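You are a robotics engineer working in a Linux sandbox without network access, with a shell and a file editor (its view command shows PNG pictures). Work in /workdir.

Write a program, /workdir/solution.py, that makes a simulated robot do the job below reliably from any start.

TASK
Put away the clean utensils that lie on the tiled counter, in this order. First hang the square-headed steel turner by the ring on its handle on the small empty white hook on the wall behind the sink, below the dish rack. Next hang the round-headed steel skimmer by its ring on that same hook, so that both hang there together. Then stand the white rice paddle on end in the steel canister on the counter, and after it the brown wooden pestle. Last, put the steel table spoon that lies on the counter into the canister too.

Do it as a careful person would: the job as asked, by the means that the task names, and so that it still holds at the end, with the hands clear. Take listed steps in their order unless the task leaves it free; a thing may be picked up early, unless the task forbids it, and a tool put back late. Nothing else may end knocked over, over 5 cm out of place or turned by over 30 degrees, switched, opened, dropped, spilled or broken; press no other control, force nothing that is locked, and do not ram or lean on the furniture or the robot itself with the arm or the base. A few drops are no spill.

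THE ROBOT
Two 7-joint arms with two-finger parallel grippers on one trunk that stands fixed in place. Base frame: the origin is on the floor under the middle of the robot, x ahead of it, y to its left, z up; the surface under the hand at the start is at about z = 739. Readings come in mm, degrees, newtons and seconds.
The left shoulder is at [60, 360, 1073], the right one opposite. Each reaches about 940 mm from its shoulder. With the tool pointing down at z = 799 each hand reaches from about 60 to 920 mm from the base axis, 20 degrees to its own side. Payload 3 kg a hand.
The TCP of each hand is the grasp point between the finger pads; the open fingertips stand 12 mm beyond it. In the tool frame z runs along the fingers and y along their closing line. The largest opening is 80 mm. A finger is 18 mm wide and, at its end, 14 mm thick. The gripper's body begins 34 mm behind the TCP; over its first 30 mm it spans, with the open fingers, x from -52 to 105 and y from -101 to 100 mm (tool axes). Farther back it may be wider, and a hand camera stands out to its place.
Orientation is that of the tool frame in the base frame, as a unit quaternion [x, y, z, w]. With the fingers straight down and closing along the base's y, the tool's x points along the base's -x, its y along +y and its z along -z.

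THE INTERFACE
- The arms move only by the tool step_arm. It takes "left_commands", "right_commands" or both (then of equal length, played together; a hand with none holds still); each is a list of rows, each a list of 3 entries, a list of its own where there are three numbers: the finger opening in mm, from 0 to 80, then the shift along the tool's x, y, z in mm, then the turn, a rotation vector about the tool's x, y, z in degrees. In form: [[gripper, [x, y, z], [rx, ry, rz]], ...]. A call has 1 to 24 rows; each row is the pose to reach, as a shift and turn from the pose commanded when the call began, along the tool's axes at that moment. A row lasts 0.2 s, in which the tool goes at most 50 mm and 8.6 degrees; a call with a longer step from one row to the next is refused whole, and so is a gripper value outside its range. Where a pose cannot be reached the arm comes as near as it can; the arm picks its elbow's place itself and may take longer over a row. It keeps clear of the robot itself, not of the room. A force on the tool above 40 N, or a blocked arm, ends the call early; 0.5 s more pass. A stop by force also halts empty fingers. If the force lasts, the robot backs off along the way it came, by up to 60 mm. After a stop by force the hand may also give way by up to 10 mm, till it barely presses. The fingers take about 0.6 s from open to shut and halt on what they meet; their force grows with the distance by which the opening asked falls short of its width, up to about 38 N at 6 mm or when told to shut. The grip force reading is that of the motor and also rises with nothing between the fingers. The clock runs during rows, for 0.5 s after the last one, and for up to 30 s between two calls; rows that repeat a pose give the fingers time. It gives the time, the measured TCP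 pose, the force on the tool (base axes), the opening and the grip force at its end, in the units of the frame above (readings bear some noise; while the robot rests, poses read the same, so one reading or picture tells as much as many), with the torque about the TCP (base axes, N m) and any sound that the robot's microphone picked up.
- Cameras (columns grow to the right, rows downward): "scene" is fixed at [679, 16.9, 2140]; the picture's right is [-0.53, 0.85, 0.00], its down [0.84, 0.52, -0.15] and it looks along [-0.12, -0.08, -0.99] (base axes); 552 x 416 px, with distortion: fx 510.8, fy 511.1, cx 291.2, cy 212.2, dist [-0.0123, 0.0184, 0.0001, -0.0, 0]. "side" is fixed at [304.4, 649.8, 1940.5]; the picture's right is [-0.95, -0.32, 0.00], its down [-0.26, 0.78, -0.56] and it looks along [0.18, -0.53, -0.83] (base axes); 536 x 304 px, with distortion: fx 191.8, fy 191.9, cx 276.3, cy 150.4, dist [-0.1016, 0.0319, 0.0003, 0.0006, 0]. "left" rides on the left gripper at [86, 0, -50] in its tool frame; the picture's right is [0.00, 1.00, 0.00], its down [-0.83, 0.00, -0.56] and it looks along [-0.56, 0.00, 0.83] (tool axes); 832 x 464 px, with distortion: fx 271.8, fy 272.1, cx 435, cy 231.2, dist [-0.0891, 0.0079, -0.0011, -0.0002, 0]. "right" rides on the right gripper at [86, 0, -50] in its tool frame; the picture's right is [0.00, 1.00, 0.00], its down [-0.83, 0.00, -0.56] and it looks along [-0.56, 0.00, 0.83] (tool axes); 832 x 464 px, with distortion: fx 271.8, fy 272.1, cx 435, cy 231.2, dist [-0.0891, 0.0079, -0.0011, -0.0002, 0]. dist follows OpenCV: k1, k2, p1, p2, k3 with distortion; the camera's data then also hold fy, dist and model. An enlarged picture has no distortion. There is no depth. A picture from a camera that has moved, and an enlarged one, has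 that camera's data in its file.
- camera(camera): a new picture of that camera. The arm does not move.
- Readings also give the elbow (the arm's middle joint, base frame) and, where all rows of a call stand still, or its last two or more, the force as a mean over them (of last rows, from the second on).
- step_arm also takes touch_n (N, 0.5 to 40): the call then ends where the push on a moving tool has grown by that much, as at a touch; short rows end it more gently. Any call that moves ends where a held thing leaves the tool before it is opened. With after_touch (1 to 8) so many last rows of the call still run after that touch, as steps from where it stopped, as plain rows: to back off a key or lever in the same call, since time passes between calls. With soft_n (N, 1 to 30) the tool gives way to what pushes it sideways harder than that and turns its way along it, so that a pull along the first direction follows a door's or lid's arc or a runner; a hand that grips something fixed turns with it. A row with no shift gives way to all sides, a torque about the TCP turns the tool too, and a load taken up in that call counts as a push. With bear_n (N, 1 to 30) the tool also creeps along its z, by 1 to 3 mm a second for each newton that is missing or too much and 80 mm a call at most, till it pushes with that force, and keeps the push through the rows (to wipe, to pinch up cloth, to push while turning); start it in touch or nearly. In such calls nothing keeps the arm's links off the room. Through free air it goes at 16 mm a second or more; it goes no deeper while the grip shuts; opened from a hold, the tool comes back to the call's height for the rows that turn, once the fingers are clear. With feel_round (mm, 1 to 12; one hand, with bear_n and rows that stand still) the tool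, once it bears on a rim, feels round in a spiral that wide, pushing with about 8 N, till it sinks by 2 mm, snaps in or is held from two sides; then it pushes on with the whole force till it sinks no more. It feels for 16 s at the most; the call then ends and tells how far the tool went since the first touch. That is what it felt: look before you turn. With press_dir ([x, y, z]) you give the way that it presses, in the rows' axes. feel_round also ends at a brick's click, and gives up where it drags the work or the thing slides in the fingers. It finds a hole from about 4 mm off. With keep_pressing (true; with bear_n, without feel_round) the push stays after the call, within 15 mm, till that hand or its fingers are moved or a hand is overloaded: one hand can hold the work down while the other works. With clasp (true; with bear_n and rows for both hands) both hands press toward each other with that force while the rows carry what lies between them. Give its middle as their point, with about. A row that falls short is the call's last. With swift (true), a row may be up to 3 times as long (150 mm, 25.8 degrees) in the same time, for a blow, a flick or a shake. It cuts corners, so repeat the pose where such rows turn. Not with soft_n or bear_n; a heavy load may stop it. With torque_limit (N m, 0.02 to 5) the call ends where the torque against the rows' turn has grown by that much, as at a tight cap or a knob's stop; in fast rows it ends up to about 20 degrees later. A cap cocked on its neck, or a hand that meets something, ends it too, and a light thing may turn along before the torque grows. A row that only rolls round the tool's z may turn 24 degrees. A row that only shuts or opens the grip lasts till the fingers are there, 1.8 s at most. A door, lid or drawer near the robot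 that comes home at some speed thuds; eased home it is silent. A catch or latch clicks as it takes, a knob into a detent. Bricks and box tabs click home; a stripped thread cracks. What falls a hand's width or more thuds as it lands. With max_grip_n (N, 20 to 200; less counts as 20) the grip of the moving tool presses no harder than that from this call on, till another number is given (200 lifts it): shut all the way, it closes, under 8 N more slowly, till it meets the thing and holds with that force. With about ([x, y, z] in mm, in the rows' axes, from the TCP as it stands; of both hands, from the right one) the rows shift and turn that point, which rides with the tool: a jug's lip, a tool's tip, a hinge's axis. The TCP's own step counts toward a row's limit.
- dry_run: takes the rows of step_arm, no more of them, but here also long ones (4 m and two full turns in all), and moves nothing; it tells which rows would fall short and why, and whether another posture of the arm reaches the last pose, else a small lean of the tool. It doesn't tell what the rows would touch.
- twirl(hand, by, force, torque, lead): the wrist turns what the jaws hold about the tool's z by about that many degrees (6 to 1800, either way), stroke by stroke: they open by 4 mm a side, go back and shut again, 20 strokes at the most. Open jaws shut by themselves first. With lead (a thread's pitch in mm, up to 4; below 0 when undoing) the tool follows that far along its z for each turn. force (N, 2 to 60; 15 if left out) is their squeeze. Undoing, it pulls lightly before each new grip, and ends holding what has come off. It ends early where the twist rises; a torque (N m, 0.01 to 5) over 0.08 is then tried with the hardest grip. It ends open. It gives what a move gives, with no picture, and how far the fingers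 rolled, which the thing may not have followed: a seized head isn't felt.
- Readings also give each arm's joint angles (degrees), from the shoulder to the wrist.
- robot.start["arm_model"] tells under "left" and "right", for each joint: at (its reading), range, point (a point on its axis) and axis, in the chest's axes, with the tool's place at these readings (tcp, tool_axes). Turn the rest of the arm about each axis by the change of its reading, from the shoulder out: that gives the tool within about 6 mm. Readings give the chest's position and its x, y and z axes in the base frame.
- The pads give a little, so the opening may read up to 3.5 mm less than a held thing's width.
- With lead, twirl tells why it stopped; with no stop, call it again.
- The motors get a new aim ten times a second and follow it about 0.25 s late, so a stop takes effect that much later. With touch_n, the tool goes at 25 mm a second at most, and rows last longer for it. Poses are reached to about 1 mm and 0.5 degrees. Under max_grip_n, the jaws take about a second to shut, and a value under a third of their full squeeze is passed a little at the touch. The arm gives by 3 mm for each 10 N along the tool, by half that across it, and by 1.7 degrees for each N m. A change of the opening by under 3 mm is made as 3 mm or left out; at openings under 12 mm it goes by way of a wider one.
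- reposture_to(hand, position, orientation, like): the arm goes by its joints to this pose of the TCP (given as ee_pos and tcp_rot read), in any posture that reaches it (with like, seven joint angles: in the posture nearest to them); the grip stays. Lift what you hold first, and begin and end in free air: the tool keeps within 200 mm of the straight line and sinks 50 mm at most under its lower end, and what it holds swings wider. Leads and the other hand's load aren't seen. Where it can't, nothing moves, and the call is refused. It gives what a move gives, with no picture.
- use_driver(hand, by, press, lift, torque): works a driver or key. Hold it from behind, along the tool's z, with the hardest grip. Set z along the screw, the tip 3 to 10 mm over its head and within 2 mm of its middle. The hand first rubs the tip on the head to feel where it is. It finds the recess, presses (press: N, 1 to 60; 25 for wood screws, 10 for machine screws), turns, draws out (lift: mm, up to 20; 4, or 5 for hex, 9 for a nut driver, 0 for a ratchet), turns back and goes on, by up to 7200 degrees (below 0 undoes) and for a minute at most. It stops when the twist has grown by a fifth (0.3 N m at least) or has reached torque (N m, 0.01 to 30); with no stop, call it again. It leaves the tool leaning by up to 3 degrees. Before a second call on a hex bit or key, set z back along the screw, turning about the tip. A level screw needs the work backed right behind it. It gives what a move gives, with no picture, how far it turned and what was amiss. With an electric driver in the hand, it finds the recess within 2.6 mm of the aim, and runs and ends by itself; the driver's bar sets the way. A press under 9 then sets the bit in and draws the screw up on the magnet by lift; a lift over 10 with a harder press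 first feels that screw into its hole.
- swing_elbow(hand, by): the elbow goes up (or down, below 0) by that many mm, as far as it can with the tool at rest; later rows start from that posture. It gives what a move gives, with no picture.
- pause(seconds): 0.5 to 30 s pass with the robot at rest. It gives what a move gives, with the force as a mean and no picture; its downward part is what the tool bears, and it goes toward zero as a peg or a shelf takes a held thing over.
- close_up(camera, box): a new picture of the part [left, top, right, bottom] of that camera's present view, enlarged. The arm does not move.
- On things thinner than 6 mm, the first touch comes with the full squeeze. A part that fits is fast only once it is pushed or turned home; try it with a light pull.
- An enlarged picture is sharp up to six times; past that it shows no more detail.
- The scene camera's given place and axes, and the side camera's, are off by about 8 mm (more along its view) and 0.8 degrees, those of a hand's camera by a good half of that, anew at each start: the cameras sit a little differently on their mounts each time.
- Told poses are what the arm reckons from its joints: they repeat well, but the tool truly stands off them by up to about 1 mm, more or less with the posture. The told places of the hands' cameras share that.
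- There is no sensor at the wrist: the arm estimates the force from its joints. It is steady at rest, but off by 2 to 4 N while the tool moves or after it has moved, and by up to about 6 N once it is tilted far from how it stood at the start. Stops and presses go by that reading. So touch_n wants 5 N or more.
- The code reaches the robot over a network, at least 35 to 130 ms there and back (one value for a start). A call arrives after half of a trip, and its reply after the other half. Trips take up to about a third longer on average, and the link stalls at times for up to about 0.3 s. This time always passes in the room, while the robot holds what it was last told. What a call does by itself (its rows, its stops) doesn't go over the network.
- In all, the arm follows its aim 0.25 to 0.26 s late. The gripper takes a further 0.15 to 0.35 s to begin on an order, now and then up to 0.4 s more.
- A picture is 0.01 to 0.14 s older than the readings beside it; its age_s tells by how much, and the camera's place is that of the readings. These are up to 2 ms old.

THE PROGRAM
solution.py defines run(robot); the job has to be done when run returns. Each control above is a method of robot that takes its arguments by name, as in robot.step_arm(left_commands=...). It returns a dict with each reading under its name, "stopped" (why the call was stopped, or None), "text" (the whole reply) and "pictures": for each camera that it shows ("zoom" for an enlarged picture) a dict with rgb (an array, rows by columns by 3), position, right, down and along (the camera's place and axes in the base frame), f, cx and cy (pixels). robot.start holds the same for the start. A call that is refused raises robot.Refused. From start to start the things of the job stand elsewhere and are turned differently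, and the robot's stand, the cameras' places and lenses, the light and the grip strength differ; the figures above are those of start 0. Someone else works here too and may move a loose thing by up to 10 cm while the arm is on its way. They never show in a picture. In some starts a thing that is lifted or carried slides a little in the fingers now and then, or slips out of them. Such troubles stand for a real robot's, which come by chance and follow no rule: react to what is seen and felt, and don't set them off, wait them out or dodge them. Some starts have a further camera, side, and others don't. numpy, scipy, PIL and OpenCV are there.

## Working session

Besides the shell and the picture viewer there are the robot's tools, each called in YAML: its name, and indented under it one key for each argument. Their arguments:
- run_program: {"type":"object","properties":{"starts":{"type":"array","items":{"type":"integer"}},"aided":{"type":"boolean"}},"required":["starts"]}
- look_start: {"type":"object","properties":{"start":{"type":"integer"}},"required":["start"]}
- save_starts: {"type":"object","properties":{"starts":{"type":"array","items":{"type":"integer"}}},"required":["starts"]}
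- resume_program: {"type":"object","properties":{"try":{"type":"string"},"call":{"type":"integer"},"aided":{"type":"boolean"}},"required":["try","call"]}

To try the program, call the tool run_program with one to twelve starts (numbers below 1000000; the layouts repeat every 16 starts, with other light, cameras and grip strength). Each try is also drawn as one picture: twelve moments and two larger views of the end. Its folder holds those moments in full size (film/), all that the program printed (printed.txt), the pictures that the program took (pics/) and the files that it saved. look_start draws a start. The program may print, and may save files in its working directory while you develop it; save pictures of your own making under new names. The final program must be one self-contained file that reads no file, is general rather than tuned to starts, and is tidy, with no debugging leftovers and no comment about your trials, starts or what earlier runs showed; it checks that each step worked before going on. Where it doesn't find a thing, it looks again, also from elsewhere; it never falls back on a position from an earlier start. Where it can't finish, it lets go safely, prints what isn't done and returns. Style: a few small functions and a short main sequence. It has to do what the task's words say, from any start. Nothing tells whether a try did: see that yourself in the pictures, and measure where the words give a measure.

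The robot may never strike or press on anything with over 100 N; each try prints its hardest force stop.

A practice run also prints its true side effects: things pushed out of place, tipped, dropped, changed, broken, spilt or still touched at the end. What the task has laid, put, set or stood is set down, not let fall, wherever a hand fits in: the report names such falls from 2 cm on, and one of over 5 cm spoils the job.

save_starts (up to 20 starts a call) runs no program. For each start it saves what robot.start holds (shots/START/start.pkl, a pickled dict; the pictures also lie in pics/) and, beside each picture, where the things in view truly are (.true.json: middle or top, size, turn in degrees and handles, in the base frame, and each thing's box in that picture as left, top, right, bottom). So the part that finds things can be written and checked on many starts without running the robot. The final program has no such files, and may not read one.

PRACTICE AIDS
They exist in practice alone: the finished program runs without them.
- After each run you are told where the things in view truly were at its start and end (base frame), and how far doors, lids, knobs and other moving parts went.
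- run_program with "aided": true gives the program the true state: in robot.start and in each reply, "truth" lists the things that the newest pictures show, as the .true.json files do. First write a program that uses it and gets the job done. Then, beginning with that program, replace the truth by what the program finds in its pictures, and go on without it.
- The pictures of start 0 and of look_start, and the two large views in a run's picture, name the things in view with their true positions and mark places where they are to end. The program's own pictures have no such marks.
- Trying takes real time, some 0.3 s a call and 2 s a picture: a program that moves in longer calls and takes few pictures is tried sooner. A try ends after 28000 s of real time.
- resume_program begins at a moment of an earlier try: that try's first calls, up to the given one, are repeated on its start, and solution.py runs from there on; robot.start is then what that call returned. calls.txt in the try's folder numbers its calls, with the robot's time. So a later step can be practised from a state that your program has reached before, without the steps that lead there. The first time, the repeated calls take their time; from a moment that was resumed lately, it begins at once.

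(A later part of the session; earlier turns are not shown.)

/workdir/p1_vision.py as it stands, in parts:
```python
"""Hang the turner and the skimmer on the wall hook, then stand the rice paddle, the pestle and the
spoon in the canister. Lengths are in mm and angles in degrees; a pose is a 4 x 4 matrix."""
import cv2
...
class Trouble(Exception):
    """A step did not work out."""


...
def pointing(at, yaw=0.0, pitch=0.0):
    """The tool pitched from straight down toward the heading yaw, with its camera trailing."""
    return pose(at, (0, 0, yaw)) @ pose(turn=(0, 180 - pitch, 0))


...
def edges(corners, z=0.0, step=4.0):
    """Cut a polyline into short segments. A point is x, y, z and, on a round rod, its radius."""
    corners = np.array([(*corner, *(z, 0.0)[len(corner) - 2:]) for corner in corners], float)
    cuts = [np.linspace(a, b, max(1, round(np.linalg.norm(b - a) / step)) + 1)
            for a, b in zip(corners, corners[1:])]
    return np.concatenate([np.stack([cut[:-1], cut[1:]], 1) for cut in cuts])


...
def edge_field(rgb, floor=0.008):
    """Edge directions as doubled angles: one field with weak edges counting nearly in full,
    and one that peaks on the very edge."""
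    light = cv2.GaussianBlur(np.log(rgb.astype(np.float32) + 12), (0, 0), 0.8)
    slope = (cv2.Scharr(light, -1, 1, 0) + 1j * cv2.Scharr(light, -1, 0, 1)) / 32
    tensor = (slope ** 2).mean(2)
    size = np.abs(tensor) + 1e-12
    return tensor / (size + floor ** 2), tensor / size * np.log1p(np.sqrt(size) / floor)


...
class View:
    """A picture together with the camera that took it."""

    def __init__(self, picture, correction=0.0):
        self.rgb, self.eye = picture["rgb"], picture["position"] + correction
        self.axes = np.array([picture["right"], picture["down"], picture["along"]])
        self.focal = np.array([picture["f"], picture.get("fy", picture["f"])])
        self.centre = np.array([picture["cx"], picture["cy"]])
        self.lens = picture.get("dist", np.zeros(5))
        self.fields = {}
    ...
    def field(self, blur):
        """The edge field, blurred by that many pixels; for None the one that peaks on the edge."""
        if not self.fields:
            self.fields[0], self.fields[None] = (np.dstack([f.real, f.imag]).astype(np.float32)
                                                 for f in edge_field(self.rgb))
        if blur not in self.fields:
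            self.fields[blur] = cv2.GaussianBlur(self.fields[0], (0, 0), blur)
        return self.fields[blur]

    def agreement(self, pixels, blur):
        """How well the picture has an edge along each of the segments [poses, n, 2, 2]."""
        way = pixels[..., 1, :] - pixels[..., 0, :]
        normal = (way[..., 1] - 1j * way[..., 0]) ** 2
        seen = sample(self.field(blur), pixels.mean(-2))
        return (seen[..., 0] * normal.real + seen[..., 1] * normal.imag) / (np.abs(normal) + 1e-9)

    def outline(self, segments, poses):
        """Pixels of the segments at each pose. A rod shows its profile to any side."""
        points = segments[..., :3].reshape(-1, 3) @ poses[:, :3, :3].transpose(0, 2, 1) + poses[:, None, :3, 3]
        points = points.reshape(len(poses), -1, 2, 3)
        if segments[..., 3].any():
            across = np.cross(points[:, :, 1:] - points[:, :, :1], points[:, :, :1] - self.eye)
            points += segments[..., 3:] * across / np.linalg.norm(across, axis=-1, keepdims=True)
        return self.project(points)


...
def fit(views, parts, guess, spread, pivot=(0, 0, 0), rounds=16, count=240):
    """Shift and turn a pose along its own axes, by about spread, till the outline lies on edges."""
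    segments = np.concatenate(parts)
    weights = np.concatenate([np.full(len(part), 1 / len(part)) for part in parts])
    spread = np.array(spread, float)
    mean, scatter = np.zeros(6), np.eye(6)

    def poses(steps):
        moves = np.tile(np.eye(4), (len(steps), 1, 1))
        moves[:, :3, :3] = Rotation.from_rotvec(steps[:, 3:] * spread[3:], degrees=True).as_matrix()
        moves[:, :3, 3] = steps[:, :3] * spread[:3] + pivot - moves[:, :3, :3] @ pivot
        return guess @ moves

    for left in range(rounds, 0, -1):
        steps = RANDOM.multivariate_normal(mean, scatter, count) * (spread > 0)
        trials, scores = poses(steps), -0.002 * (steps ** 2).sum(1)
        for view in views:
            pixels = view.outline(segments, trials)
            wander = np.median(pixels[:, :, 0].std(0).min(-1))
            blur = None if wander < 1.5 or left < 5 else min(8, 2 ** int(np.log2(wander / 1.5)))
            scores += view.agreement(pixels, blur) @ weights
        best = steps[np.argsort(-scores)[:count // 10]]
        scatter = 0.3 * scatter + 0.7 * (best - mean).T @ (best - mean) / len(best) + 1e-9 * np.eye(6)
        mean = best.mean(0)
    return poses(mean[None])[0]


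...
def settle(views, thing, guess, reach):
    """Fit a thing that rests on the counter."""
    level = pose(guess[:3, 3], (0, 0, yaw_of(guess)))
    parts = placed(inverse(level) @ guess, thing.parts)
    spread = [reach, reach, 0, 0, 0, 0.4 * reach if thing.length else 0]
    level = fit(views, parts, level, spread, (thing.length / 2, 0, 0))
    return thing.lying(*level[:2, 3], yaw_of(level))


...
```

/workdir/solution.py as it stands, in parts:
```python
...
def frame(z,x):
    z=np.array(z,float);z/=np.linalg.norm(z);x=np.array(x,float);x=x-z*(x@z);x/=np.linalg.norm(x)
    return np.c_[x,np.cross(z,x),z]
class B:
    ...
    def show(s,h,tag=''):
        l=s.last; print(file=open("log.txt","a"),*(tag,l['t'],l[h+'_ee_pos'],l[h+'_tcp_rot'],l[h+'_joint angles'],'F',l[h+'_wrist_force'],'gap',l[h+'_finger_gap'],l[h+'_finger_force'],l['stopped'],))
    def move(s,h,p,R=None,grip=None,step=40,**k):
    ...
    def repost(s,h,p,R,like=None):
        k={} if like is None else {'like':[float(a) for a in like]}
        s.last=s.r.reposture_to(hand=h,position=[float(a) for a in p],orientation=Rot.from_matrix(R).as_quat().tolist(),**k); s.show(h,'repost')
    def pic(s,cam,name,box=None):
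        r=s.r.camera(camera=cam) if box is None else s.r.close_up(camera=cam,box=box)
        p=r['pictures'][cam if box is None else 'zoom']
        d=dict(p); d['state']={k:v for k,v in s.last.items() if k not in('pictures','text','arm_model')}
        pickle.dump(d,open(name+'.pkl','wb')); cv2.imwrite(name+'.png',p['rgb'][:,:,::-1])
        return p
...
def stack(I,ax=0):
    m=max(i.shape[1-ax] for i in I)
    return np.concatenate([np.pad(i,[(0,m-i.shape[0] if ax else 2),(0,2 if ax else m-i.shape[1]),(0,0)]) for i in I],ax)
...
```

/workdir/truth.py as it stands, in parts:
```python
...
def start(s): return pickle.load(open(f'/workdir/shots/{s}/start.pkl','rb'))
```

```bash
cd /workdir && cat > main.py <<'E'
"""Hang the turner and the skimmer on the wall hook, then stand the rice paddle, the pestle and the
spoon in the canister. Lengths are in mm and angles in degrees; a pose is a 4 x 4 matrix."""
from dataclasses import dataclass
from itertools import product

import cv2
import numpy as np
from scipy import fft
from scipy.spatial.transform import Rotation

COUNTER = 739.0
COUNTER_DEPTH = 505.0
UP = np.array([0.0, 0.0, 1.0])
RANDOM = np.random.default_rng(0)


class Trouble(Exception):
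    """A step did not work out."""


# ---------------------------------------------------------------- poses

def pose(at=(0, 0, 0), turn=(0, 0, 0)):
    matrix = np.eye(4)
    matrix[:3, :3] = Rotation.from_rotvec(turn, degrees=True).as_matrix()
    matrix[:3, 3] = at
    return matrix


def raised(matrix, by):
    return pose(by * UP) @ matrix


def apply(matrix, points):
    return np.asarray(points) @ matrix[:3, :3].T + matrix[:3, 3]


def inverse(matrix):
    return np.linalg.inv(matrix)


def turn_of(matrix):
    return Rotation.from_matrix(matrix[:3, :3]).as_rotvec(degrees=True)


def yaw_of(matrix):
    """The heading that has the y axis of a pose to its left."""
    return np.degrees(np.arctan2(-matrix[0, 1], matrix[1, 1]))


def distance(one, other):
    return np.linalg.norm(one[:3, 3] - other[:3, 3])


def heading(angle):
    return np.array([np.cos(np.radians(angle)), np.sin(np.radians(angle)), 0.0])


def pointing(at, yaw=0.0, pitch=0.0):
    """The tool pitched from straight down toward the heading yaw, with its camera trailing."""
    return pose(at, (0, 0, yaw)) @ pose(turn=(0, 180 - pitch, 0))


def line(start, goal, stride=35.0, long_way=False):
    """Evenly spaced poses up to the goal. They turn about the vertical the short or the long way."""
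    yaw = (yaw_of(goal) - yaw_of(start) + 180) % 360 - 180
    yaw -= np.copysign(360, yaw) * long_way
    tilt = turn_of(inverse(start) @ pose(turn=(0, 0, -yaw)) @ goal)
    count = int(max(distance(start, goal), (abs(yaw) + np.linalg.norm(tilt)) * 5) / stride) + 1
    path = []
    for share in np.linspace(0, 1, count + 1)[1:]:
        path.append(pose(turn=(0, 0, share * yaw)) @ start @ pose(turn=share * tilt))
        path[-1][:3, 3] = start[:3, 3] + share * (goal - start)[:3, 3]
    return path


def lines(start, *goals, stride=35.0):
    return [at for a, b in zip((start, *goals), goals) for at in line(a, b, stride)]


# ---------------------------------------------------------------- shapes

def edges(corners, z=0.0, step=4.0):
    """Cut a polyline into short segments. A point is x, y, z and, on a round rod, its radius."""
    corners = np.array([(*corner, *(z, 0.0)[len(corner) - 2:]) for corner in corners], float)
    cuts = [np.linspace(a, b, max(1, round(np.linalg.norm(b - a) / step)) + 1)
            for a, b in zip(corners, corners[1:])]
    return np.concatenate([np.stack([cut[:-1], cut[1:]], 1) for cut in cuts])


def mirrored(segments):
    return np.concatenate([segments, segments * [1, -1, 1, -1]])


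def rod(corners, step=4.0):
    segments = edges(corners, step=step)
    return np.concatenate([segments, segments * [1, 1, 1, -1]])


def oval(middle, long, wide, z, upto=180.0, count=14):
    angles = np.radians(np.linspace(0, upto, count + 1))
    return mirrored(edges(np.c_[middle + long * np.cos(angles), wide * np.sin(angles)], z, 99))


def placed(matrix, parts):
    return [np.dstack([apply(matrix, part[..., :3]), part[..., 3]]) for part in parts]


def block(*spans):
    return np.array(list(product(*(np.linspace(low, high, int(high - low) // 14 + 2) for low, high in spans))))


@dataclass(eq=False)
class Thing:
    """A thing's x runs from the end that is held to the other end, and its z is up as it lies."""
    name: str
    parts: list
    length: float
    height: float
    slope: float = 0.0
    width: float = 0.0
    grip: np.ndarray = None
    balance: float = 0.0

    def lying(self, x, y, yaw):
        return pose((x, y, COUNTER + self.height), (0, 0, yaw)) @ pose(turn=(0, -self.slope, 0))

    def points(self, at=np.eye(4)):
        return np.concatenate(placed(at, self.parts))[:, 0]


RING = rod([(*11 * heading(angle), 1.3) for angle in range(30, 331, 60)], 2.5)
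SHANK = mirrored(edges([(12, 7), (166, 7)]))
BLADE = mirrored(edges([(166.5, 9), (166.5, 28), (236.5, 28), (236.5, 0)]))
TURNER = Thing("turner", [RING, SHANK, BLADE], 237, 2, 0, 14, pointing((75, 0, 13), 0, -30), 100)
SKIMMER = Thing("skimmer", [RING, SHANK, oval(206, 34, 34, 0, 165)], 240, 2, 0, 14, TURNER.grip, 100)
PADDLE = Thing("rice paddle", [mirrored(edges([(0, 0), (0, 6), (114, 6)])), oval(152, 38, 27.5, 1, 165)],
               190, 8, 0, 12, pointing((14, 0, 7), 180, -40), 90)
PESTLE = Thing("pestle", [rod([(13, 0, 0, 23), (50, 0, 0, 21.7), (80, 0, 0, 17.5)]),
                          rod([(80, 0, 0, 17.5), (112, 0, 0, 13.2), (163, 0, 0, 16)])],
               172, 23.5, -2.6, 46, pointing((27, 0, 2), 180, -42.6), 50)
SPOON = Thing("spoon", [mirrored(edges([(0, 0), (0, 5.7), (110, 5.7)])), oval(135, 25, 18, 0.5, 160)],
              160, 1.5, 3.2, 11.5, pointing((14, 0, 13), 180, -36.8), 75)
CANISTER = Thing("canister", [oval(0, 55, 55, 0, count=24), oval(0, 62, 62, 0, count=24)], 0, 125)
CANISTER_DEPTH = 121.0

# The hook's origin is the end of its tip, and its x points into the wall.
ON_WALL = pose((35.3, 0, 10), (0, -90, 0))
HOOK_PLATE = [oval(3.8, 12.8, 12.8, 2.1, 165), mirrored(edges([(-31, 0), (-31, 31), (31, 31), (31, 0)]))]
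HOOK = [rod([(0, 0, 0, 1.6), (6.7, 0, -16.2, 1.6), (32, 0, -14.1, 1.6), (32, 0, 10.3, 1.6)], 2.0),
        *placed(ON_WALL, HOOK_PLATE)]

# The hand, in the tool frame.
FINGER_PADS = mirrored(np.concatenate([edges([(9.1, 49, 8.8), (8.4, 49.2, -5.7)], step=1.2),
                                       edges([(8.4, 48, -6), (-8.4, 48, -6), (-8.4, 41.5, -6)], step=1.2),
                                       edges([(9.1, 49, 8.8), (9.1, 41.5, 8.8)], step=1.2)]))
HAND = np.concatenate([block((-28, 28), (-101, 101), (-95, -36)), block((-52, 104), (-18, 18), (-80, -44)),
                       block((-48, 48), (-48, 48), (-290, -95))[::3]])


# ---------------------------------------------------------------- vision

def edge_field(rgb, floor=0.008):
    """Edge directions as doubled angles: one field with weak edges counting nearly in full,
    and one that peaks on the very edge."""
    light = cv2.GaussianBlur(np.log(rgb.astype(np.float32) + 12), (0, 0), 0.8)
    slope = (cv2.Scharr(light, -1, 1, 0) + 1j * cv2.Scharr(light, -1, 0, 1)) / 32
    tensor = (slope ** 2).mean(2)
    size = np.abs(tensor) + 1e-12
    return tensor / (size + floor ** 2), tensor / size * np.log1p(np.sqrt(size) / floor)


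def sample(image, pixels):
    pixels = pixels.astype(np.float32)
    return cv2.remap(image, pixels[..., 0], pixels[..., 1], cv2.INTER_LINEAR)


class View:
    """A picture together with the camera that took it."""

    def __init__(self, picture, correction=0.0):
        self.rgb, self.eye = picture["rgb"], picture["position"] + correction
        self.axes = np.array([picture["right"], picture["down"], picture["along"]])
        self.focal = np.array([picture["f"], picture.get("fy", picture["f"])])
        self.centre = np.array([picture["cx"], picture["cy"]])
        self.lens = picture.get("dist", np.zeros(5))
        self.fields = {}

    def project(self, points):
        local = (points - self.eye) @ self.axes.T
        x, y = np.moveaxis(local[..., :2] / np.maximum(local[..., 2:], 1.0), -1, 0)
        k1, k2, p1, p2, k3 = self.lens
        r = np.minimum(x * x + y * y, 6.0)
        scale = 1 + r * (k1 + r * (k2 + r * k3))
        return self.centre + self.focal * np.stack([x * scale + 2 * p1 * x * y + p2 * (r + 2 * x * x),
                                                    y * scale + 2 * p2 * x * y + p1 * (r + 2 * y * y)], -1)

    def field(self, blur):
        """The edge field, blurred by that many pixels; for None the one that peaks on the edge."""
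        if not self.fields:
            self.fields[0], self.fields[None] = (np.dstack([f.real, f.imag]).astype(np.float32)
                                                 for f in edge_field(self.rgb))
        if blur not in self.fields:
            self.fields[blur] = cv2.GaussianBlur(self.fields[0], (0, 0), blur)
        return self.fields[blur]

    def agreement(self, pixels, blur):
        """How well the picture has an edge along each of the segments [poses, n, 2, 2]."""
        way = pixels[..., 1, :] - pixels[..., 0, :]
        normal = (way[..., 1] - 1j * way[..., 0]) ** 2
        seen = sample(self.field(blur), pixels.mean(-2))
        return (seen[..., 0] * normal.real + seen[..., 1] * normal.imag) / (np.abs(normal) + 1e-9)

    def outline(self, segments, poses):
        """Pixels of the segments at each pose. A rod shows its profile to any side."""
        points = segments[..., :3].reshape(-1, 3) @ poses[:, :3, :3].transpose(0, 2, 1) + poses[:, None, :3, 3]
        points = points.reshape(len(poses), -1, 2, 3)
        if segments[..., 3].any():
            across = np.cross(points[:, :, 1:] - points[:, :, :1], points[:, :, :1] - self.eye)
            points += segments[..., 3:] * across / np.linalg.norm(across, axis=-1, keepdims=True)
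        return self.project(points)


def support(views, parts, at):
    """The share of each part's outline that the pictures show."""
    return np.array([np.mean([view.agreement(view.outline(part, at[None]), 0) for view in views])
                     for part in parts])


def likeness(views, parts, at):
    shares = support(views, parts, at)
    return (shares.mean() + shares.min()) / 2


def fit(views, parts, guess, spread, pivot=(0, 0, 0), rounds=16, count=240):
    """Shift and turn a pose along its own axes, by about spread, till the outline lies on edges."""
    segments = np.concatenate(parts)
    weights = np.concatenate([np.full(len(part), 1 / len(part)) for part in parts])
    spread = np.array(spread, float)
    mean, scatter = np.zeros(6), np.eye(6)

    def poses(steps):
        moves = np.tile(np.eye(4), (len(steps), 1, 1))
        moves[:, :3, :3] = Rotation.from_rotvec(steps[:, 3:] * spread[3:], degrees=True).as_matrix()
        moves[:, :3, 3] = steps[:, :3] * spread[:3] + pivot - moves[:, :3, :3] @ pivot
        return guess @ moves

    for left in range(rounds, 0, -1):
        steps = RANDOM.multivariate_normal(mean, scatter, count) * (spread > 0)
        trials, scores = poses(steps), -0.002 * (steps ** 2).sum(1)
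        for view in views:
            pixels = view.outline(segments, trials)
            wander = np.median(pixels[:, :, 0].std(0).min(-1))
            blur = None if wander < 1.5 or left < 5 else min(8, 2 ** int(np.log2(wander / 1.5)))
            scores += view.agreement(pixels, blur) @ weights
        best = steps[np.argsort(-scores)[:count // 10]]
        scatter = 0.3 * scatter + 0.7 * (best - mean).T @ (best - mean) / len(best) + 1e-9 * np.eye(6)
        mean = best.mean(0)
    return poses(mean[None])[0]


def match(view, parts, plane, size, yaws, cell=2.0):
    """Lay the picture onto a plane and slide the outline over it: scores and places."""
    rows, columns = (np.arange(0, extent, cell) for extent in size)
    grid = np.stack(np.meshgrid(rows, columns, [0.0], indexing="ij"), -1)[:, :, 0]
    field = edge_field(sample(view.rgb, view.project(apply(plane, grid))), 0.012)[0]
    field = sum(unit * cv2.GaussianBlur(f.astype(np.float32), (0, 0), 0.7)
                for unit, f in ((1, field.real), (1j, field.imag)))
    segments = np.concatenate(parts)[..., :2] @ [1j, 1] / cell
    weights = np.concatenate([np.full(len(part), 1 / len(part) / len(parts)) for part in parts])
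    middle = segments.mean()
    shape = [fft.next_fast_len(n + int(np.abs(segments - middle).max()) + 2) for n in field.shape]
    spectrum = fft.fft2(field.astype(np.complex64), shape)
    found = []
    for yaw in yaws:
        turn = np.exp(-1j * np.radians(yaw))
        spots, ways = (segments.mean(1) - middle) * turn, np.diff(segments)[:, 0] * turn
        stamp = np.zeros(shape, np.complex64)
        np.add.at(stamp, (np.rint(spots.imag).astype(int), np.rint(spots.real).astype(int)),
                  -weights * (ways / np.abs(ways)) ** 2)
        scores = fft.ifft2(spectrum * fft.fft2(stamp).conj()).real[:len(rows), :len(columns)]
        for _ in range(3):
            row, column = np.unravel_index(scores.argmax(), scores.shape)
            origin = (column + 1j * row - middle * turn) * cell
            found.append((scores[row, column], plane @ pose((origin.imag, origin.real, 0), (0, 0, yaw))))
            scores[max(0, row - 10):row + 10, max(0, column - 10):column + 10] = -1
    return found


def distinct(found, count, apart=12.0):
    kept = []
    for _, at in sorted(found, key=lambda entry: -entry[0]):
        if len(kept) < count and all(distance(at, other) > apart for other in kept):
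            kept.append(at)
    return kept


def settle(view, thing, guess, reach):
    """Fit a thing that rests on the counter."""
    level = pose(guess[:3, 3], (0, 0, yaw_of(guess)))
    spread = [reach, reach, 0, 0, 0, 0.4 * reach if thing.length else 0]
    level = fit([view], placed(inverse(level) @ guess, thing.parts), level, spread, (thing.length / 2, 0, 0))
    return thing.lying(*level[:2, 3], yaw_of(level))


# ---------------------------------------------------------------- arms

class Arm:
    """An arm with its gripper and its camera."""

    def __init__(self, robot, side, home):
        self.robot, self.side, self.home, self.reading = robot, side, pointing(home), robot.start
        self.aim, self.opening, self.mount = self.at, 80.0, np.zeros(3)
        self.thing = self.held = self.posture = None

    def read(self, name):
        return self.reading[f"{self.side}_{name}"]

    @property
    def at(self):
        return pose(self.read("ee_pos"), Rotation.from_quat(self.read("tcp_rot")).as_rotvec(degrees=True))

    def rows(self, path):
        steps = inverse(self.aim) @ np.array(path)
        return {f"{self.side}_commands": [[self.opening, step[:3, 3].tolist(), turn_of(step).tolist()]
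                                          for step in steps]}

    def reaches(self, path):
        return "fall short" not in self.robot.dry_run(**self.rows(path[::-(len(path) // 24 + 1)][::-1]))["text"]

    def follow(self, path, **options):
        """Go through the poses and tell whether the last one was reached."""
        for first in range(0, len(path), 24):
            rows = path[first:first + 24]
            self.reading = self.robot.step_arm(**self.rows(rows), **options)
            error = inverse(rows[-1]) @ self.at
            if self.reading["stopped"] or np.abs([*error[:3, 3], *turn_of(error)]).max() > 6:
                self.aim = self.at
                return False
            self.aim = rows[-1] @ pose(0.25 * error[:3, 3], 0.25 * turn_of(error))
        return True

    def go(self, path):
        if not self.follow(path):
            raise Trouble(f"the {self.side} arm did not get through: {self.reading['stopped']}")

    def move(self, *goals, stride=35.0):
        self.go(lines(self.aim, *goals, stride=stride))

    def feel(self, *goals, stride=5.0, force=7.0):
        """Move gently and tell whether something was touched on the way."""
        return not self.follow(lines(self.aim, *goals, stride=stride), touch_n=force)

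    def travel(self, goal):
        """Move through free air, turning whichever way round the wrist allows."""
        paths = [line(self.aim, goal, long_way=long_way) for long_way in (False, True)]
        self.go(next(filter(self.reaches, paths), paths[0]))

    def reposture(self, goal, like):
        self.reading = self.robot.reposture_to(hand=self.side, position=goal[:3, 3].tolist(), like=list(like),
                                               orientation=Rotation.from_matrix(goal[:3, :3]).as_quat().tolist())
        self.aim = self.at

    def grip(self, opening):
        self.opening = float(opening)
        self.follow([self.aim])

    def look(self, points=None):
        """A picture of the hand's camera, enlarged round the points if any are given."""
        correction = self.at[:3, :3] @ self.mount
        view = View(self.robot.camera(camera=self.side)["pictures"][self.side], correction)
        if points is None:
            return view
        pixels, size = view.project(points[..., :3].reshape(-1, 3)), np.array(view.rgb.shape[1::-1])
        half = size * np.clip(((np.ptp(pixels, axis=0) + 30) / size).max(), 0.2, 1) / 2
        middle = np.clip((pixels.min(0) + pixels.max(0)) / 2, half, size - half)
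        box = [int(edge) for edge in (*middle - half, *middle + half)]
        return View(self.robot.close_up(camera=self.side, box=box)["pictures"]["zoom"], correction)

    def calibrate(self):
        """Find where the camera truly sits, judged by the open fingers in its picture."""
        view = self.look()
        fits = [fit([view], [FINGER_PADS], pose(depth * view.axes[2]) @ self.at, [4, 4, 4, 0, 0, 0], count=400)
                for depth in (0, -8, 8, -16, 16)]
        best = max(fits, key=lambda at: likeness([view], [FINGER_PADS], at))
        if likeness([view], [FINGER_PADS], best) > 0.7:
            self.mount -= (inverse(self.at) @ best)[:3, 3]


# ---------------------------------------------------------------- the kitchen

class Kitchen:
    """The arms, and what is known of the room: the hook and where each thing was last seen."""

    def __init__(self, robot):
        self.left, self.right = Arm(robot, "left", (400, 360, 1060)), Arm(robot, "right", (400, -60, 1060))
        self.hook, self.places = None, {}

    @property
    def wall(self):
        return self.hook[0, 3] + 36


HOOK_POSTURE = (-110, 68, 90, 145, 138, 45, -36)


def facing_wall(at):
    return pointing(at, 188, -110)


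def turn_to_wall(arm, y):
    arm.travel(pointing((430, -300, 1060)))
    arm.posture = arm.read("joint angles")
    arm.reposture(facing_wall((530, y, 1110)), HOOK_POSTURE)


def turn_to_counter(arm):
    arm.move(facing_wall((530, arm.aim[1, 3], 1110)))
    arm.reposture(pointing((430, -300, 1060)), arm.posture)
    arm.posture = None


def find_hook(arm):
    """Search the wall behind the sink from afar, then measure the hook from both sides."""
    turn_to_wall(arm, -450)
    for y in (-450, -370, -530):
        arm.move(facing_wall((530, y, 1110)))
        view = arm.look(np.array([(860, y - 150, 1270), (860, y + 150, 1130)]))
        found = [entry for x in range(740, 1020, 15) for entry in
                 match(view, HOOK_PLATE, pose((x, y - 170, 1120), turn_of(ON_WALL)), (160, 340), [0], 1.5)]
        for guess in distinct(found, 2, 50):
            hook = fit([view], HOOK, guess @ inverse(ON_WALL), [6, 2, 2, 0, 0, 0])
            for back, sides in ((150, [0]), (70, [-65, 65])):
                views = []
                for side in sides:
                    arm.move(facing_wall(hook[:3, 3] + (-back, side, -60)))
                    views.append(arm.look(np.concatenate(placed(hook, HOOK))))
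                hook = fit(views, HOOK, hook, [back / 25, 2, 2, 0, 0, 0], count=500)
            if likeness(views, HOOK, hook) > 0.4:
                turn_to_counter(arm)
                return hook
    raise Trouble("the hook was not found")


def find(kitchen, arm, thing):
    raise NotImplementedError


def grasp(arm, thing, at, grip):
    """From above a thing, look once more, go down to it, take it and lift it a little."""
    view = arm.look()
    at = settle(view, thing, at, 4)
    if likeness([view], thing.parts[:2], at) < 0.4:
        raise Trouble(f"the {thing.name} is not where it was")
    goal = at @ grip
    arm.opening = min(80, thing.width + 26)
    arm.move(raised(goal, 45))
    if arm.feel(raised(goal, 8)):
        raise Trouble(f"something is in the way of the {thing.name}")
    if arm.feel(raised(goal, 0 if thing is PESTLE else -6), stride=1.5, force=6):
        arm.move(raised(arm.aim, 0.5))
    arm.grip(0)
    held = inverse(at) @ arm.at
    arm.thing, arm.held = thing, inverse(pose((held[0, 3], 0, held[2, 3]), turn_of(grip)))
    arm.move(raised(arm.aim, 40), stride=12)
    check_hold(arm)


def check_hold(arm):
    if abs(arm.read("finger_gap") + 1 - arm.thing.width) > 5:
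        thing, arm.thing = arm.thing, None
        raise Trouble(f"the {thing.name} is not in the hand")


def measure_hold(arm, parts):
    """See how the thing sits between the fingers."""
    check_hold(arm)
    view = arm.look(np.concatenate(placed(arm.at @ arm.held, parts)))
    at = fit([view], parts, arm.at @ arm.held, [4, 0.7, 1, 1, 2, 0.7], inverse(arm.held)[:3, 3], 20, 400)
    if likeness([view], parts, at) < 0.4:
        raise Trouble(f"the {arm.thing.name} does not show in the hand")
    arm.held = inverse(arm.at) @ at


def pick(kitchen, arm, thing):
    at = find(kitchen, arm, thing)
    goal = at @ thing.grip
    arm.travel(raised(goal, 150))
    arm.move(raised(goal, 65))
    grasp(arm, thing, at, thing.grip)
    arm.move(raised(goal, 130))


def hang(kitchen, thing, depth):
    """Thread the ring over the hook's tip, lower it onto the wire that far in, and let go."""
    arm, hook = kitchen.right, kitchen.hook

    def ring_at(x, z, swing):
        return hook @ pose((x, 0, z), (0, 0, 4)) @ pose(turn=(0, 90 + swing, 0)) @ pose(turn=(180, 0, 0))

    def tool_for(x, z, swing):
        return ring_at(x, z, swing) @ inverse(arm.held)

    pick(kitchen, arm, thing)
    turn_to_wall(arm, hook[1, 3])
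    arm.move(tool_for(-25, 1, 20))
    measure_hold(arm, [RING, SHANK[SHANK[:, 0, 0] < 65]])
    arm.move(tool_for(-12, 1, 20), stride=10)
    if arm.feel(tool_for(1, 0, 20), tool_for(7.5, -15, 20), tool_for(depth, -15, 8), tool_for(depth, -16, 0), stride=3):
        raise Trouble(f"the ring of the {thing.name} struck the hook")
    if not arm.feel(tool_for(depth, -27, 0), stride=1, force=5):
        raise Trouble(f"the ring of the {thing.name} missed the hook")
    arm.move(raised(arm.aim, 0.7))
    arm.grip(40)
    arm.thing = None
    arm.move(pose((-60, 0, 0)) @ arm.aim, stride=10)
    arm.move(pose((0, 60, 10)) @ arm.aim)
    view = arm.look(np.concatenate(placed(hook, HOOK)))
    turn_to_counter(arm)


def stand(kitchen, thing, foot, lean):
    """Lower a utensil into the canister till its end is on the floor, and let go."""
    arm = kitchen.left
    canister = find(kitchen, arm, CANISTER)
    pick(kitchen, arm, thing)

    def tool_for(x, height):
        upright = pose(turn=(0, 90, 0)) @ pose((-thing.length, 0, 0), (180, 0, 0))
        at = pose(canister[:3, 3] + (foot[0] + x, foot[1], height), np.cross(UP, (*lean, 0))) @ upright
        return at @ inverse(arm.held)

    arm.move(pose((420, *arm.aim[1:2, 3], 1000), turn_of(arm.aim)))
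    arm.travel(tool_for(-170, 60))
    arm.move(tool_for(-100, 25))
    measure_hold(arm, thing.parts)
    view = arm.look()
    canister = settle(view, CANISTER, canister, 4)
    arm.move(tool_for(0, 20), stride=25)
    if arm.feel(tool_for(0, 10 - CANISTER_DEPTH)):
        raise Trouble(f"the {thing.name} did not go into the canister")
    if not arm.feel(tool_for(0, -10 - CANISTER_DEPTH), stride=1.5, force=6):
        raise Trouble(f"the {thing.name} did not reach the floor")
    arm.move(raised(arm.aim, 1))
    arm.grip(thing.width + 14)
    arm.thing = None
    arm.move(arm.aim @ pose((0, 0, -60)), stride=10)
    arm.move(arm.aim @ pose((0, 0, -100)))
    arm.opening = 80
    arm.travel(arm.home)


def run(robot):
    kitchen = Kitchen(robot)
    for arm in (kitchen.left, kitchen.right):
        arm.move(arm.home)
        arm.calibrate()
    kitchen.hook = find_hook(kitchen.right)
    hang(kitchen, TURNER, 25)
    hang(kitchen, SKIMMER, 15)
    stand(kitchen, PADDLE, (22, -16), (7.5, -5.5))
    stand(kitchen, PESTLE, (-4, 4), (6, 7))
    stand(kitchen, SPOON, (-32, -14), (-5, -3))
E
cat > tail.py <<'E'


# ================= development tail
import pickle, time, traceback, inspect
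_n = [0]; _truth = {}; _t = [0.0]
def _log(*a):
    with open('log.txt', 'a') as f: print('%6.1f' % _t[0], *a, file=f)
def _p(T): return '(%.1f %.1f %.1f | y%.1f)' % (*T[:3, 3], yaw_of(T))
def _p6(T): return '(%.1f %.1f %.1f | %.1f %.1f %.1f)' % (*T[:3, 3], *turn_of(T))
def _who():
    return '>'.join(f.function for f in inspect.stack(0)[2:7][::-1] if not f.function.startswith(('_', '<', 'run')))
class _Robot:
    def __init__(s, r): s._r = r; s.start = r.start; s.Refused = r.Refused; s._see(r.start)
    def _see(s, r):
        _t[0] = r.get('t', _t[0])
        for t in r.get('truth') or []: _truth[t['name']] = t
    def __getattr__(s, name):
        def call(**k):
            _n[0] += 1
            r = getattr(s._r, name)(**k); s._see(r)
            if name in ('step_arm', 'reposture_to'):
                h = k.get('hand') or ('left' if 'left_commands' in k else 'right')
                T = pose(r[h + '_ee_pos'], Rotation.from_quat(r[h + '_tcp_rot']).as_rotvec(degrees=True))
                _log('#%d' % _n[0], h[0], _who(), _p(T), 'p%.0f' % np.degrees(np.arctan2(T[2, 0], -T[2, 2])), np.round(r[h + '_joint angles']).astype(int).tolist(), 'F', r[h + '_wrist_force'], 'gap', r[h + '_finger_gap'], (r['stopped'] or '')[:110], *[l for l in r['text'].split('\n') if 'sound' in l.lower() or 'heard' in l.lower()])
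            if name == 'dry_run' and 'short' in r['text']: _log('   dry', r['text'][:150])
            return r
        return call
_look0 = Arm.look
def _look(s, points=None, *a, **k):
    v = _look0(s, points, *a, **k); v.tag = 'v%03d' % _n[0]
    pickle.dump(dict(view=v.__dict__, at=s.at, side=s.side, who=_who(), truth=dict(_truth), held=s.held, thing=s.thing and s.thing.name), open(v.tag + '.pkl', 'wb'))
    return v
Arm.look = _look
_like0 = likeness
def likeness(views, parts, at):
    l = _like0(views, parts, at)
    if parts[0] is not FINGER_PADS:
        _log('   like', _who(), [v.tag for v in views], _p6(at), support(views, parts, at).round(2), '%.2f' % l)
        for v in views:
            im = v.__dict__.setdefault('im', v.rgb[:, :, ::-1].copy())
            for a, b in v.outline(np.concatenate(parts), at[None])[0]:
                if np.abs([a, b]).max() < 1e4: cv2.line(im, tuple(((a * .7 + b * .3) * 16).astype(int)), tuple(((b * .7 + a * .3) * 16).astype(int)), (0, 0, 255), 1, cv2.LINE_AA, 4)
            cv2.imwrite(v.tag + '.jpg', im)
    return l
_init0 = Trouble.__init__
def _tinit(s, *a): _init0(s, *a); _log('!! TROUBLE', *a)
Trouble.__init__ = _tinit
_mh0 = measure_hold
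def measure_hold(arm, *a):
    h = arm.held; r = _mh0(arm, *a); _log('   hold change', _p6(inverse(h) @ arm.held)); return r
def _true(th):
    t = _truth[{'turner': 'steel turner', 'skimmer': 'steel skimmer', 'spoon': 'table spoon', 'canister': 'steel canister'}.get(th.name, th.name)]
    c = np.array(t['centre'])
    if th is CANISTER: return th.lying(c[0], c[1], 0)
    yaw = {'turner': 0, 'skimmer': 0, 'pestle': 13.6}.get(th.name, t['yaw'])
    o = c - heading(yaw) * ((th.length - 10.8) / 2 if th in (TURNER, SKIMMER) else th.length / 2)
    return th.lying(o[0], o[1], yaw)
_run0 = run
def run(robot):
    try: _run0(_Robot(robot))
    except Exception: _log(traceback.format_exc()); print(traceback.format_exc()[-300:])
E
cat > aid.py <<'E'
def find(kitchen, arm, thing):
    arm.opening = 80; arm.travel(arm.home); arm.look(); return _true(thing)
E
cat main.py tail.py aid.py > solution.py && python3 -c "
import solution as s, numpy as np
np.set_printoptions(precision=2,suppress=True)
print(len(s.HAND)); print(s.facing_wall((0,0,0))); print(s.pose(turn=(0,110,0))@s.pose(turn=(180,0,0)))
print(s.pose(turn=(0,110,0))@s.pose(turn=(180,0,0))@s.TURNER.grip)
print(s.pose(turn=(0,90,0))@s.pose((-190,0,0),(180,0,0))@s.PADDLE.grip)
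print(s.SPOON.lying(0,0,0)@s.SPOON.grip, s.PESTLE.lying(0,0,0)@s.PESTLE.grip)
"
```

```text
1104
[[-0.34  0.14  0.93  0.  ]
 [-0.05 -0.99  0.13  0.  ]
 [ 0.94  0.    0.34  0.  ]
 [ 0.    0.    0.    1.  ]]
[[-0.34  0.   -0.94  0.  ]
 [ 0.   -1.   -0.    0.  ]
 [-0.94 -0.    0.34  0.  ]
 [ 0.    0.    0.    1.  ]]
[[ -0.17   0.     0.98 -37.87]
 [ -0.    -1.     0.    -0.  ]
 [  0.98  -0.     0.17 -66.03]
 [  0.     0.     0.     1.  ]]
[[ -0.64  -0.     0.77  -7.  ]
 [  0.     1.     0.    -0.  ]
 [ -0.77   0.    -0.64 176.  ]
 [  0.     0.     0.     1.  ]]
[[  0.77  -0.     0.64  13.25]
 [ -0.    -1.    -0.     0.  ]
 [  0.64  -0.    -0.77 754.26]
 [  0.     0.     0.     1.  ]] [[  0.77  -0.     0.64  27.06]
 [ -0.    -1.    -0.     0.  ]
 [  0.64   0.    -0.77 763.27]
 [  0.     0.     0.     1.  ]]
```

run_program:
  starts: [12]
  aided: true

```text
start 12: the program ran to its end; ended at 46 s after 37 calls; force stops 0; side effects: none; picture: runs/007_start12/film.png
truly, at the start (base frame, mm): steel turner middle [511.0, -30.0, 741.0], turned -90.0 degrees; white hook top [821.0, -454.0, 1175.0], turned -90.0 degrees; steel skimmer middle [513.0, 100.0, 741.0], turned -90.0 degrees; rice paddle middle [460.0, 260.0, 744.0], turned -90.0 degrees; rack pot top [630.0, 215.0, 743.0], turned 67.0 degrees; pestle middle [593.0, 413.0, 759.0], turned -90.0 degrees; table spoon middle [403.0, 497.0, 741.0], turned 41.0 degrees; steel canister middle [630.0, 215.0, 802.0], turned 67.0 degrees; rice bowl middle [710.0, -185.0, 1379.0], turned -90.0 degrees; rice bowl middle [710.0, -249.0, 1379.0], turned -90.0 degrees; steel dipper middle [802.0, 212.0, 1262.0], turned 0.0 degrees; hand towel middle [816.0, 485.0, 1158.0], its own corners [[801.0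, 550.0, 1059.0], [814.0, 418.0, 1107.0], [825.0, 428.0, 1069.0], [835.0, 546.0, 1107.0]], 17% lying open; rice bowl middle [710.0, -313.0, 1379.0], turned -90.0 degrees; hand towel middle [812.0, 119.0, 1187.0], its own corners [[789.0, 165.0, 1139.0], [806.0, 54.0, 1051.0], [816.0, 122.0, 1367.0], [832.0, 164.0, 1130.0]], 19% lying open; rice bowl middle [710.0, -377.0, 1379.0], turned -90.0 degrees; towel loop middle [816.0, 122.0, 1381.0], turned -90.0 degrees
truly, at the end (base frame, mm): steel turner middle [489.0, -147.0, 742.0], turned -88.0 degrees; white hook top [821.0, -454.0, 1175.0], turned -90.0 degrees; steel skimmer middle [513.0, 100.0, 741.0], turned -90.0 degrees; rice paddle middle [460.0, 260.0, 744.0], turned -90.0 degrees; rack pot top [630.0, 215.0, 743.0], turned 67.0 degrees; pestle middle [593.0, 413.0, 759.0], turned -90.0 degrees; table spoon middle [403.0, 497.0, 741.0], turned 41.0 degrees; steel canister middle [630.0, 215.0, 802.0], turned 67.0 degrees; kitchen tap spout middle [736.0, -260.0, 976.0], turned to 0.0 degrees (shut -45.0, open 25.0); kitchen tap lever middle [729.0, -227.0, 788.0], turned to 0.0 degrees (shut 0.0, open 50.0); round serving tray middle [820.0, -177.0, 990.0], turned -90.0 degrees; plastic tub middle [650.0, -300.0, 653.0], turned -90.0 degrees; plastic spoon middle [650.0, -314.0, 660.0], turned 88.0 degrees; dish rag middle [742.0, 29.0, 763.0], its own corners [[767.0, 117.0, 742.0], [761.0, -19.0, 742.0], [782.0, -31.0, 844.0], [632.0, 101.0, 746.0]], 43% lying open; steel dipper middle [802.0, 212.0, 1262.0], turned 0.0 degrees; hand towel middle [816.0, 485.0, 1158.0], its own corners [[801.0, 550.0, 1059.0], [814.0, 418.0, 1107.0], [825.0, 428.0, 1069.0], [835.0, 546.0, 1107.0]], 17% lying open
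truly, parts that move: kitchen tap spout turns from -45 (shut) to 25 (open) degrees: 0 at the start, 0 to 0 on the way, 0 at the end; kitchen tap lever turns from 0 (shut) to 50 (open) degrees: 0 at the start, 0 to 0 on the way, 0 at the end
^^^^^^^^^^^^^
  File "solution.py", line 345, in go
    raise Trouble(f"the {self.side} arm did not get through: {self.reading['stopped']}")
<run_path>.Trouble: the right arm did not get through: stopped in row 6 (right hand): the held thing left the tool; the commanded pose is now the measured one
```

```bash
cd /workdir && cat runs/007_start12/log.txt | cut -c1-260; ls runs/007_start12
```

```text
   2.2 #1 l move>go>follow (399.7 360.6 1059.3 | y0.1) p0 [1, -37, -1, 155, -1, 62, 1] F [0.7, 1.1, 1.8] gap 80.1 
   5.5 #3 r move>go>follow (399.5 -60.6 1059.3 | y0.1) p0 [27, -16, 13, 137, 4, 58, 38] F [0.1, -0.4, 1.9] gap 80.1 
   8.3 #6 r find_hook>turn_to_wall>travel>go>follow (428.8 -300.6 1060.3 | y0.2) p0 [16, -30, -7, 150, -4, 60, 12] F [0.2, 0.2, 0.4] gap 80.1 
  14.2 #7 r find_hook>turn_to_wall>reposture (530.2 -450.6 1109.4 | y-171.8) p110 [-126, 69, 98, 157, 136, 42, -32] F [-0.9, 0.3, 1.7] gap 80.1 
  15.0 #8 r find_hook>move>go>follow (529.7 -449.1 1110.8 | y-172.4) p110 [-126, 69, 98, 157, 137, 42, -33] F [-1.2, -0.2, 1.4] gap 80.1 
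  16.8 #11 r find_hook>move>go>follow (657.6 -450.6 1129.1 | y-172.0) p110 [-101, 64, 91, 135, 142, 44, -32] F [-1.9, 0.7, 2.9] gap 80.1 
  18.6 #14 r find_hook>move>go>follow (735.8 -516.3 1126.8 | y-172.0) p110 [-90, 65, 85, 116, 133, 37, -22] F [-2.2, -1.1, 3.2] gap 80.1 
  20.1 #17 r find_hook>move>go>follow (735.7 -386.7 1127.5 | y-172.3) p110 [-82, 62, 85, 123, 149, 48, -38] F [-0.9, -0.3, 2.8] gap 80.1 
  20.1    like find_hook ['v016', 'v019'] (805.6 -451.9 1187.1 | 0.0 0.0 0.0) [0.57 0.72 0.9 ] 0.65
  23.0 #20 r find_hook>turn_to_counter>move>go>follow (530.8 -385.8 1110.3 | y-172.2) p110 [-120, 67, 98, 161, 146, 50, -41] F [-0.6, -0.5, 2.2] gap 80.1 
  28.7 #21 r find_hook>turn_to_counter>reposture (430.2 -300.0 1060.1 | y0.0) p-0 [16, -30, -6, 150, -3, 60, 12] F [1.9, 1.1, 0.9] gap 80.1 
  30.9 #23 r pick>find>travel>go>follow (399.4 -59.1 1059.5 | y-0.1) p-0 [27, -16, 14, 137, 4, 58, 38] F [1.4, 0.1, -0.4] gap 80.1 
  32.5 #26 r hang>pick>travel>go>follow (472.5 -30.6 903.8 | y0.2) p30 [23, 24, 11, 111, 13, 72, 27] F [-0.6, -0.1, 1.8] gap 80.1 
  33.6 #27 r hang>pick>move>go>follow (473.1 -30.3 818.5 | y0.1) p30 [24, 33, 11, 111, 12, 63, 26] F [1.3, -0.6, 1.7] gap 80.1 
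  33.6    like hang>pick>grasp ['v028'] (399.9 -29.8 741.0 | 0.0 0.0 -0.1) [0.63 0.94] 0.71
  35.3 #29 r pick>grasp>move>go>follow (474.8 -30.2 799.0 | y-0.3) p30 [24, 35, 10, 110, 12, 60, 26] F [2.2, 1.8, -1.3] gap 39.9 
  37.4 #30 r hang>pick>grasp>feel>follow (475.0 -30.5 761.8 | y-0.3) p30 [24, 40, 10, 109, 11, 57, 25] F [2.1, -0.3, 0.7] gap 39.9 
  39.7 #31 r hang>pick>grasp>feel>follow (475.1 -30.5 754.0 | y-0.3) p30 [24, 41, 10, 109, 11, 57, 25] F [1.2, 0.5, 0.4] gap 39.9 stopped in row 9 (right hand): the force on the tool changed by as much as was asked; the commanded pose now l
  40.4 #32 r pick>grasp>move>go>follow (475.1 -30.5 754.1 | y-0.3) p30 [24, 41, 10, 109, 11, 57, 25] F [1.3, 0.5, -0.1] gap 39.9 
  41.6 #33 r hang>pick>grasp>grip>follow (475.1 -30.4 754.0 | y0.1) p30 [24, 41, 10, 109, 11, 57, 25] F [2.4, 0.1, -0.2] gap 13.3 
  42.9 #34 r pick>grasp>move>go>follow (475.0 -30.4 794.3 | y0.1) p30 [24, 36, 10, 110, 11, 60, 26] F [1.0, 0.1, -0.3] gap 13.3 
  44.1 #35 r hang>pick>move>go>follow (473.2 -30.3 883.9 | y0.1) p30 [23, 26, 11, 111, 12, 70, 27] F [0.2, 1.3, 0.4] gap 13.3 
  45.8 #37 r hang>turn_to_wall>travel>go>follow (449.5 -180.6 981.7 | y-0.0) p14 [17, -7, 6, 138, 7, 61, 19] F [0.8, 0.1, -0.3] gap 0.0 stopped in row 6 (right hand): the held thing left the tool; the commanded pose is now the measured one heard: thud
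  45.8 !! TROUBLE the right arm did not get through: stopped in row 6 (right hand): the held thing left the tool; the commanded pose is now the measured one
  45.8 Traceback (most recent call last):
  File "solution.py", line 623, in run
    try: _run0(_Robot(robot))
         ~~~~~^^^^^^^^^^^^^^^
  File "solution.py", line 559, in run
    hang(kitchen, TURNER, 25)
    ~~~~^^^^^^^^^^^^^^^^^^^^^
  File "solution.py", line 505, in hang
    turn_to_wall(arm, hook[1, 3])
    ~~~~~~~~~~~~^^^^^^^^^^^^^^^^^
  File "solution.py", line 412, in turn_to_wall
    arm.travel(pointing((430, -300, 1060)))
    ~~~~~~~~~~^^^^^^^^^^^^^^^^^^^^^^^^^^^^^
  File "solution.py", line 357, in travel
    self.go(next(filter(self.reaches, paths), paths[0]))
    ~~~~~~~^^^^^^^^^^^^^^^^^^^^^^^^^^^^^^^^^^^^^^^^^^^^^
  File "solution.py", line 345, in go
    raise Trouble(f"the {self.side} arm did not get through: {self.reading['stopped']}")
<run_path>.Trouble: the right arm did not get through: stopped in row 6 (right hand): the held thing left the tool; the commanded pose is now the measured one

calls.txt
film
film.png
log.txt
pics
printed.txt
solution.py
v002.pkl
v004.pkl
v010.pkl
v013.pkl
v016.jpg
v016.pkl
v019.jpg
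v019.pkl
v024.pkl
v028.jpg
v028.pkl
```

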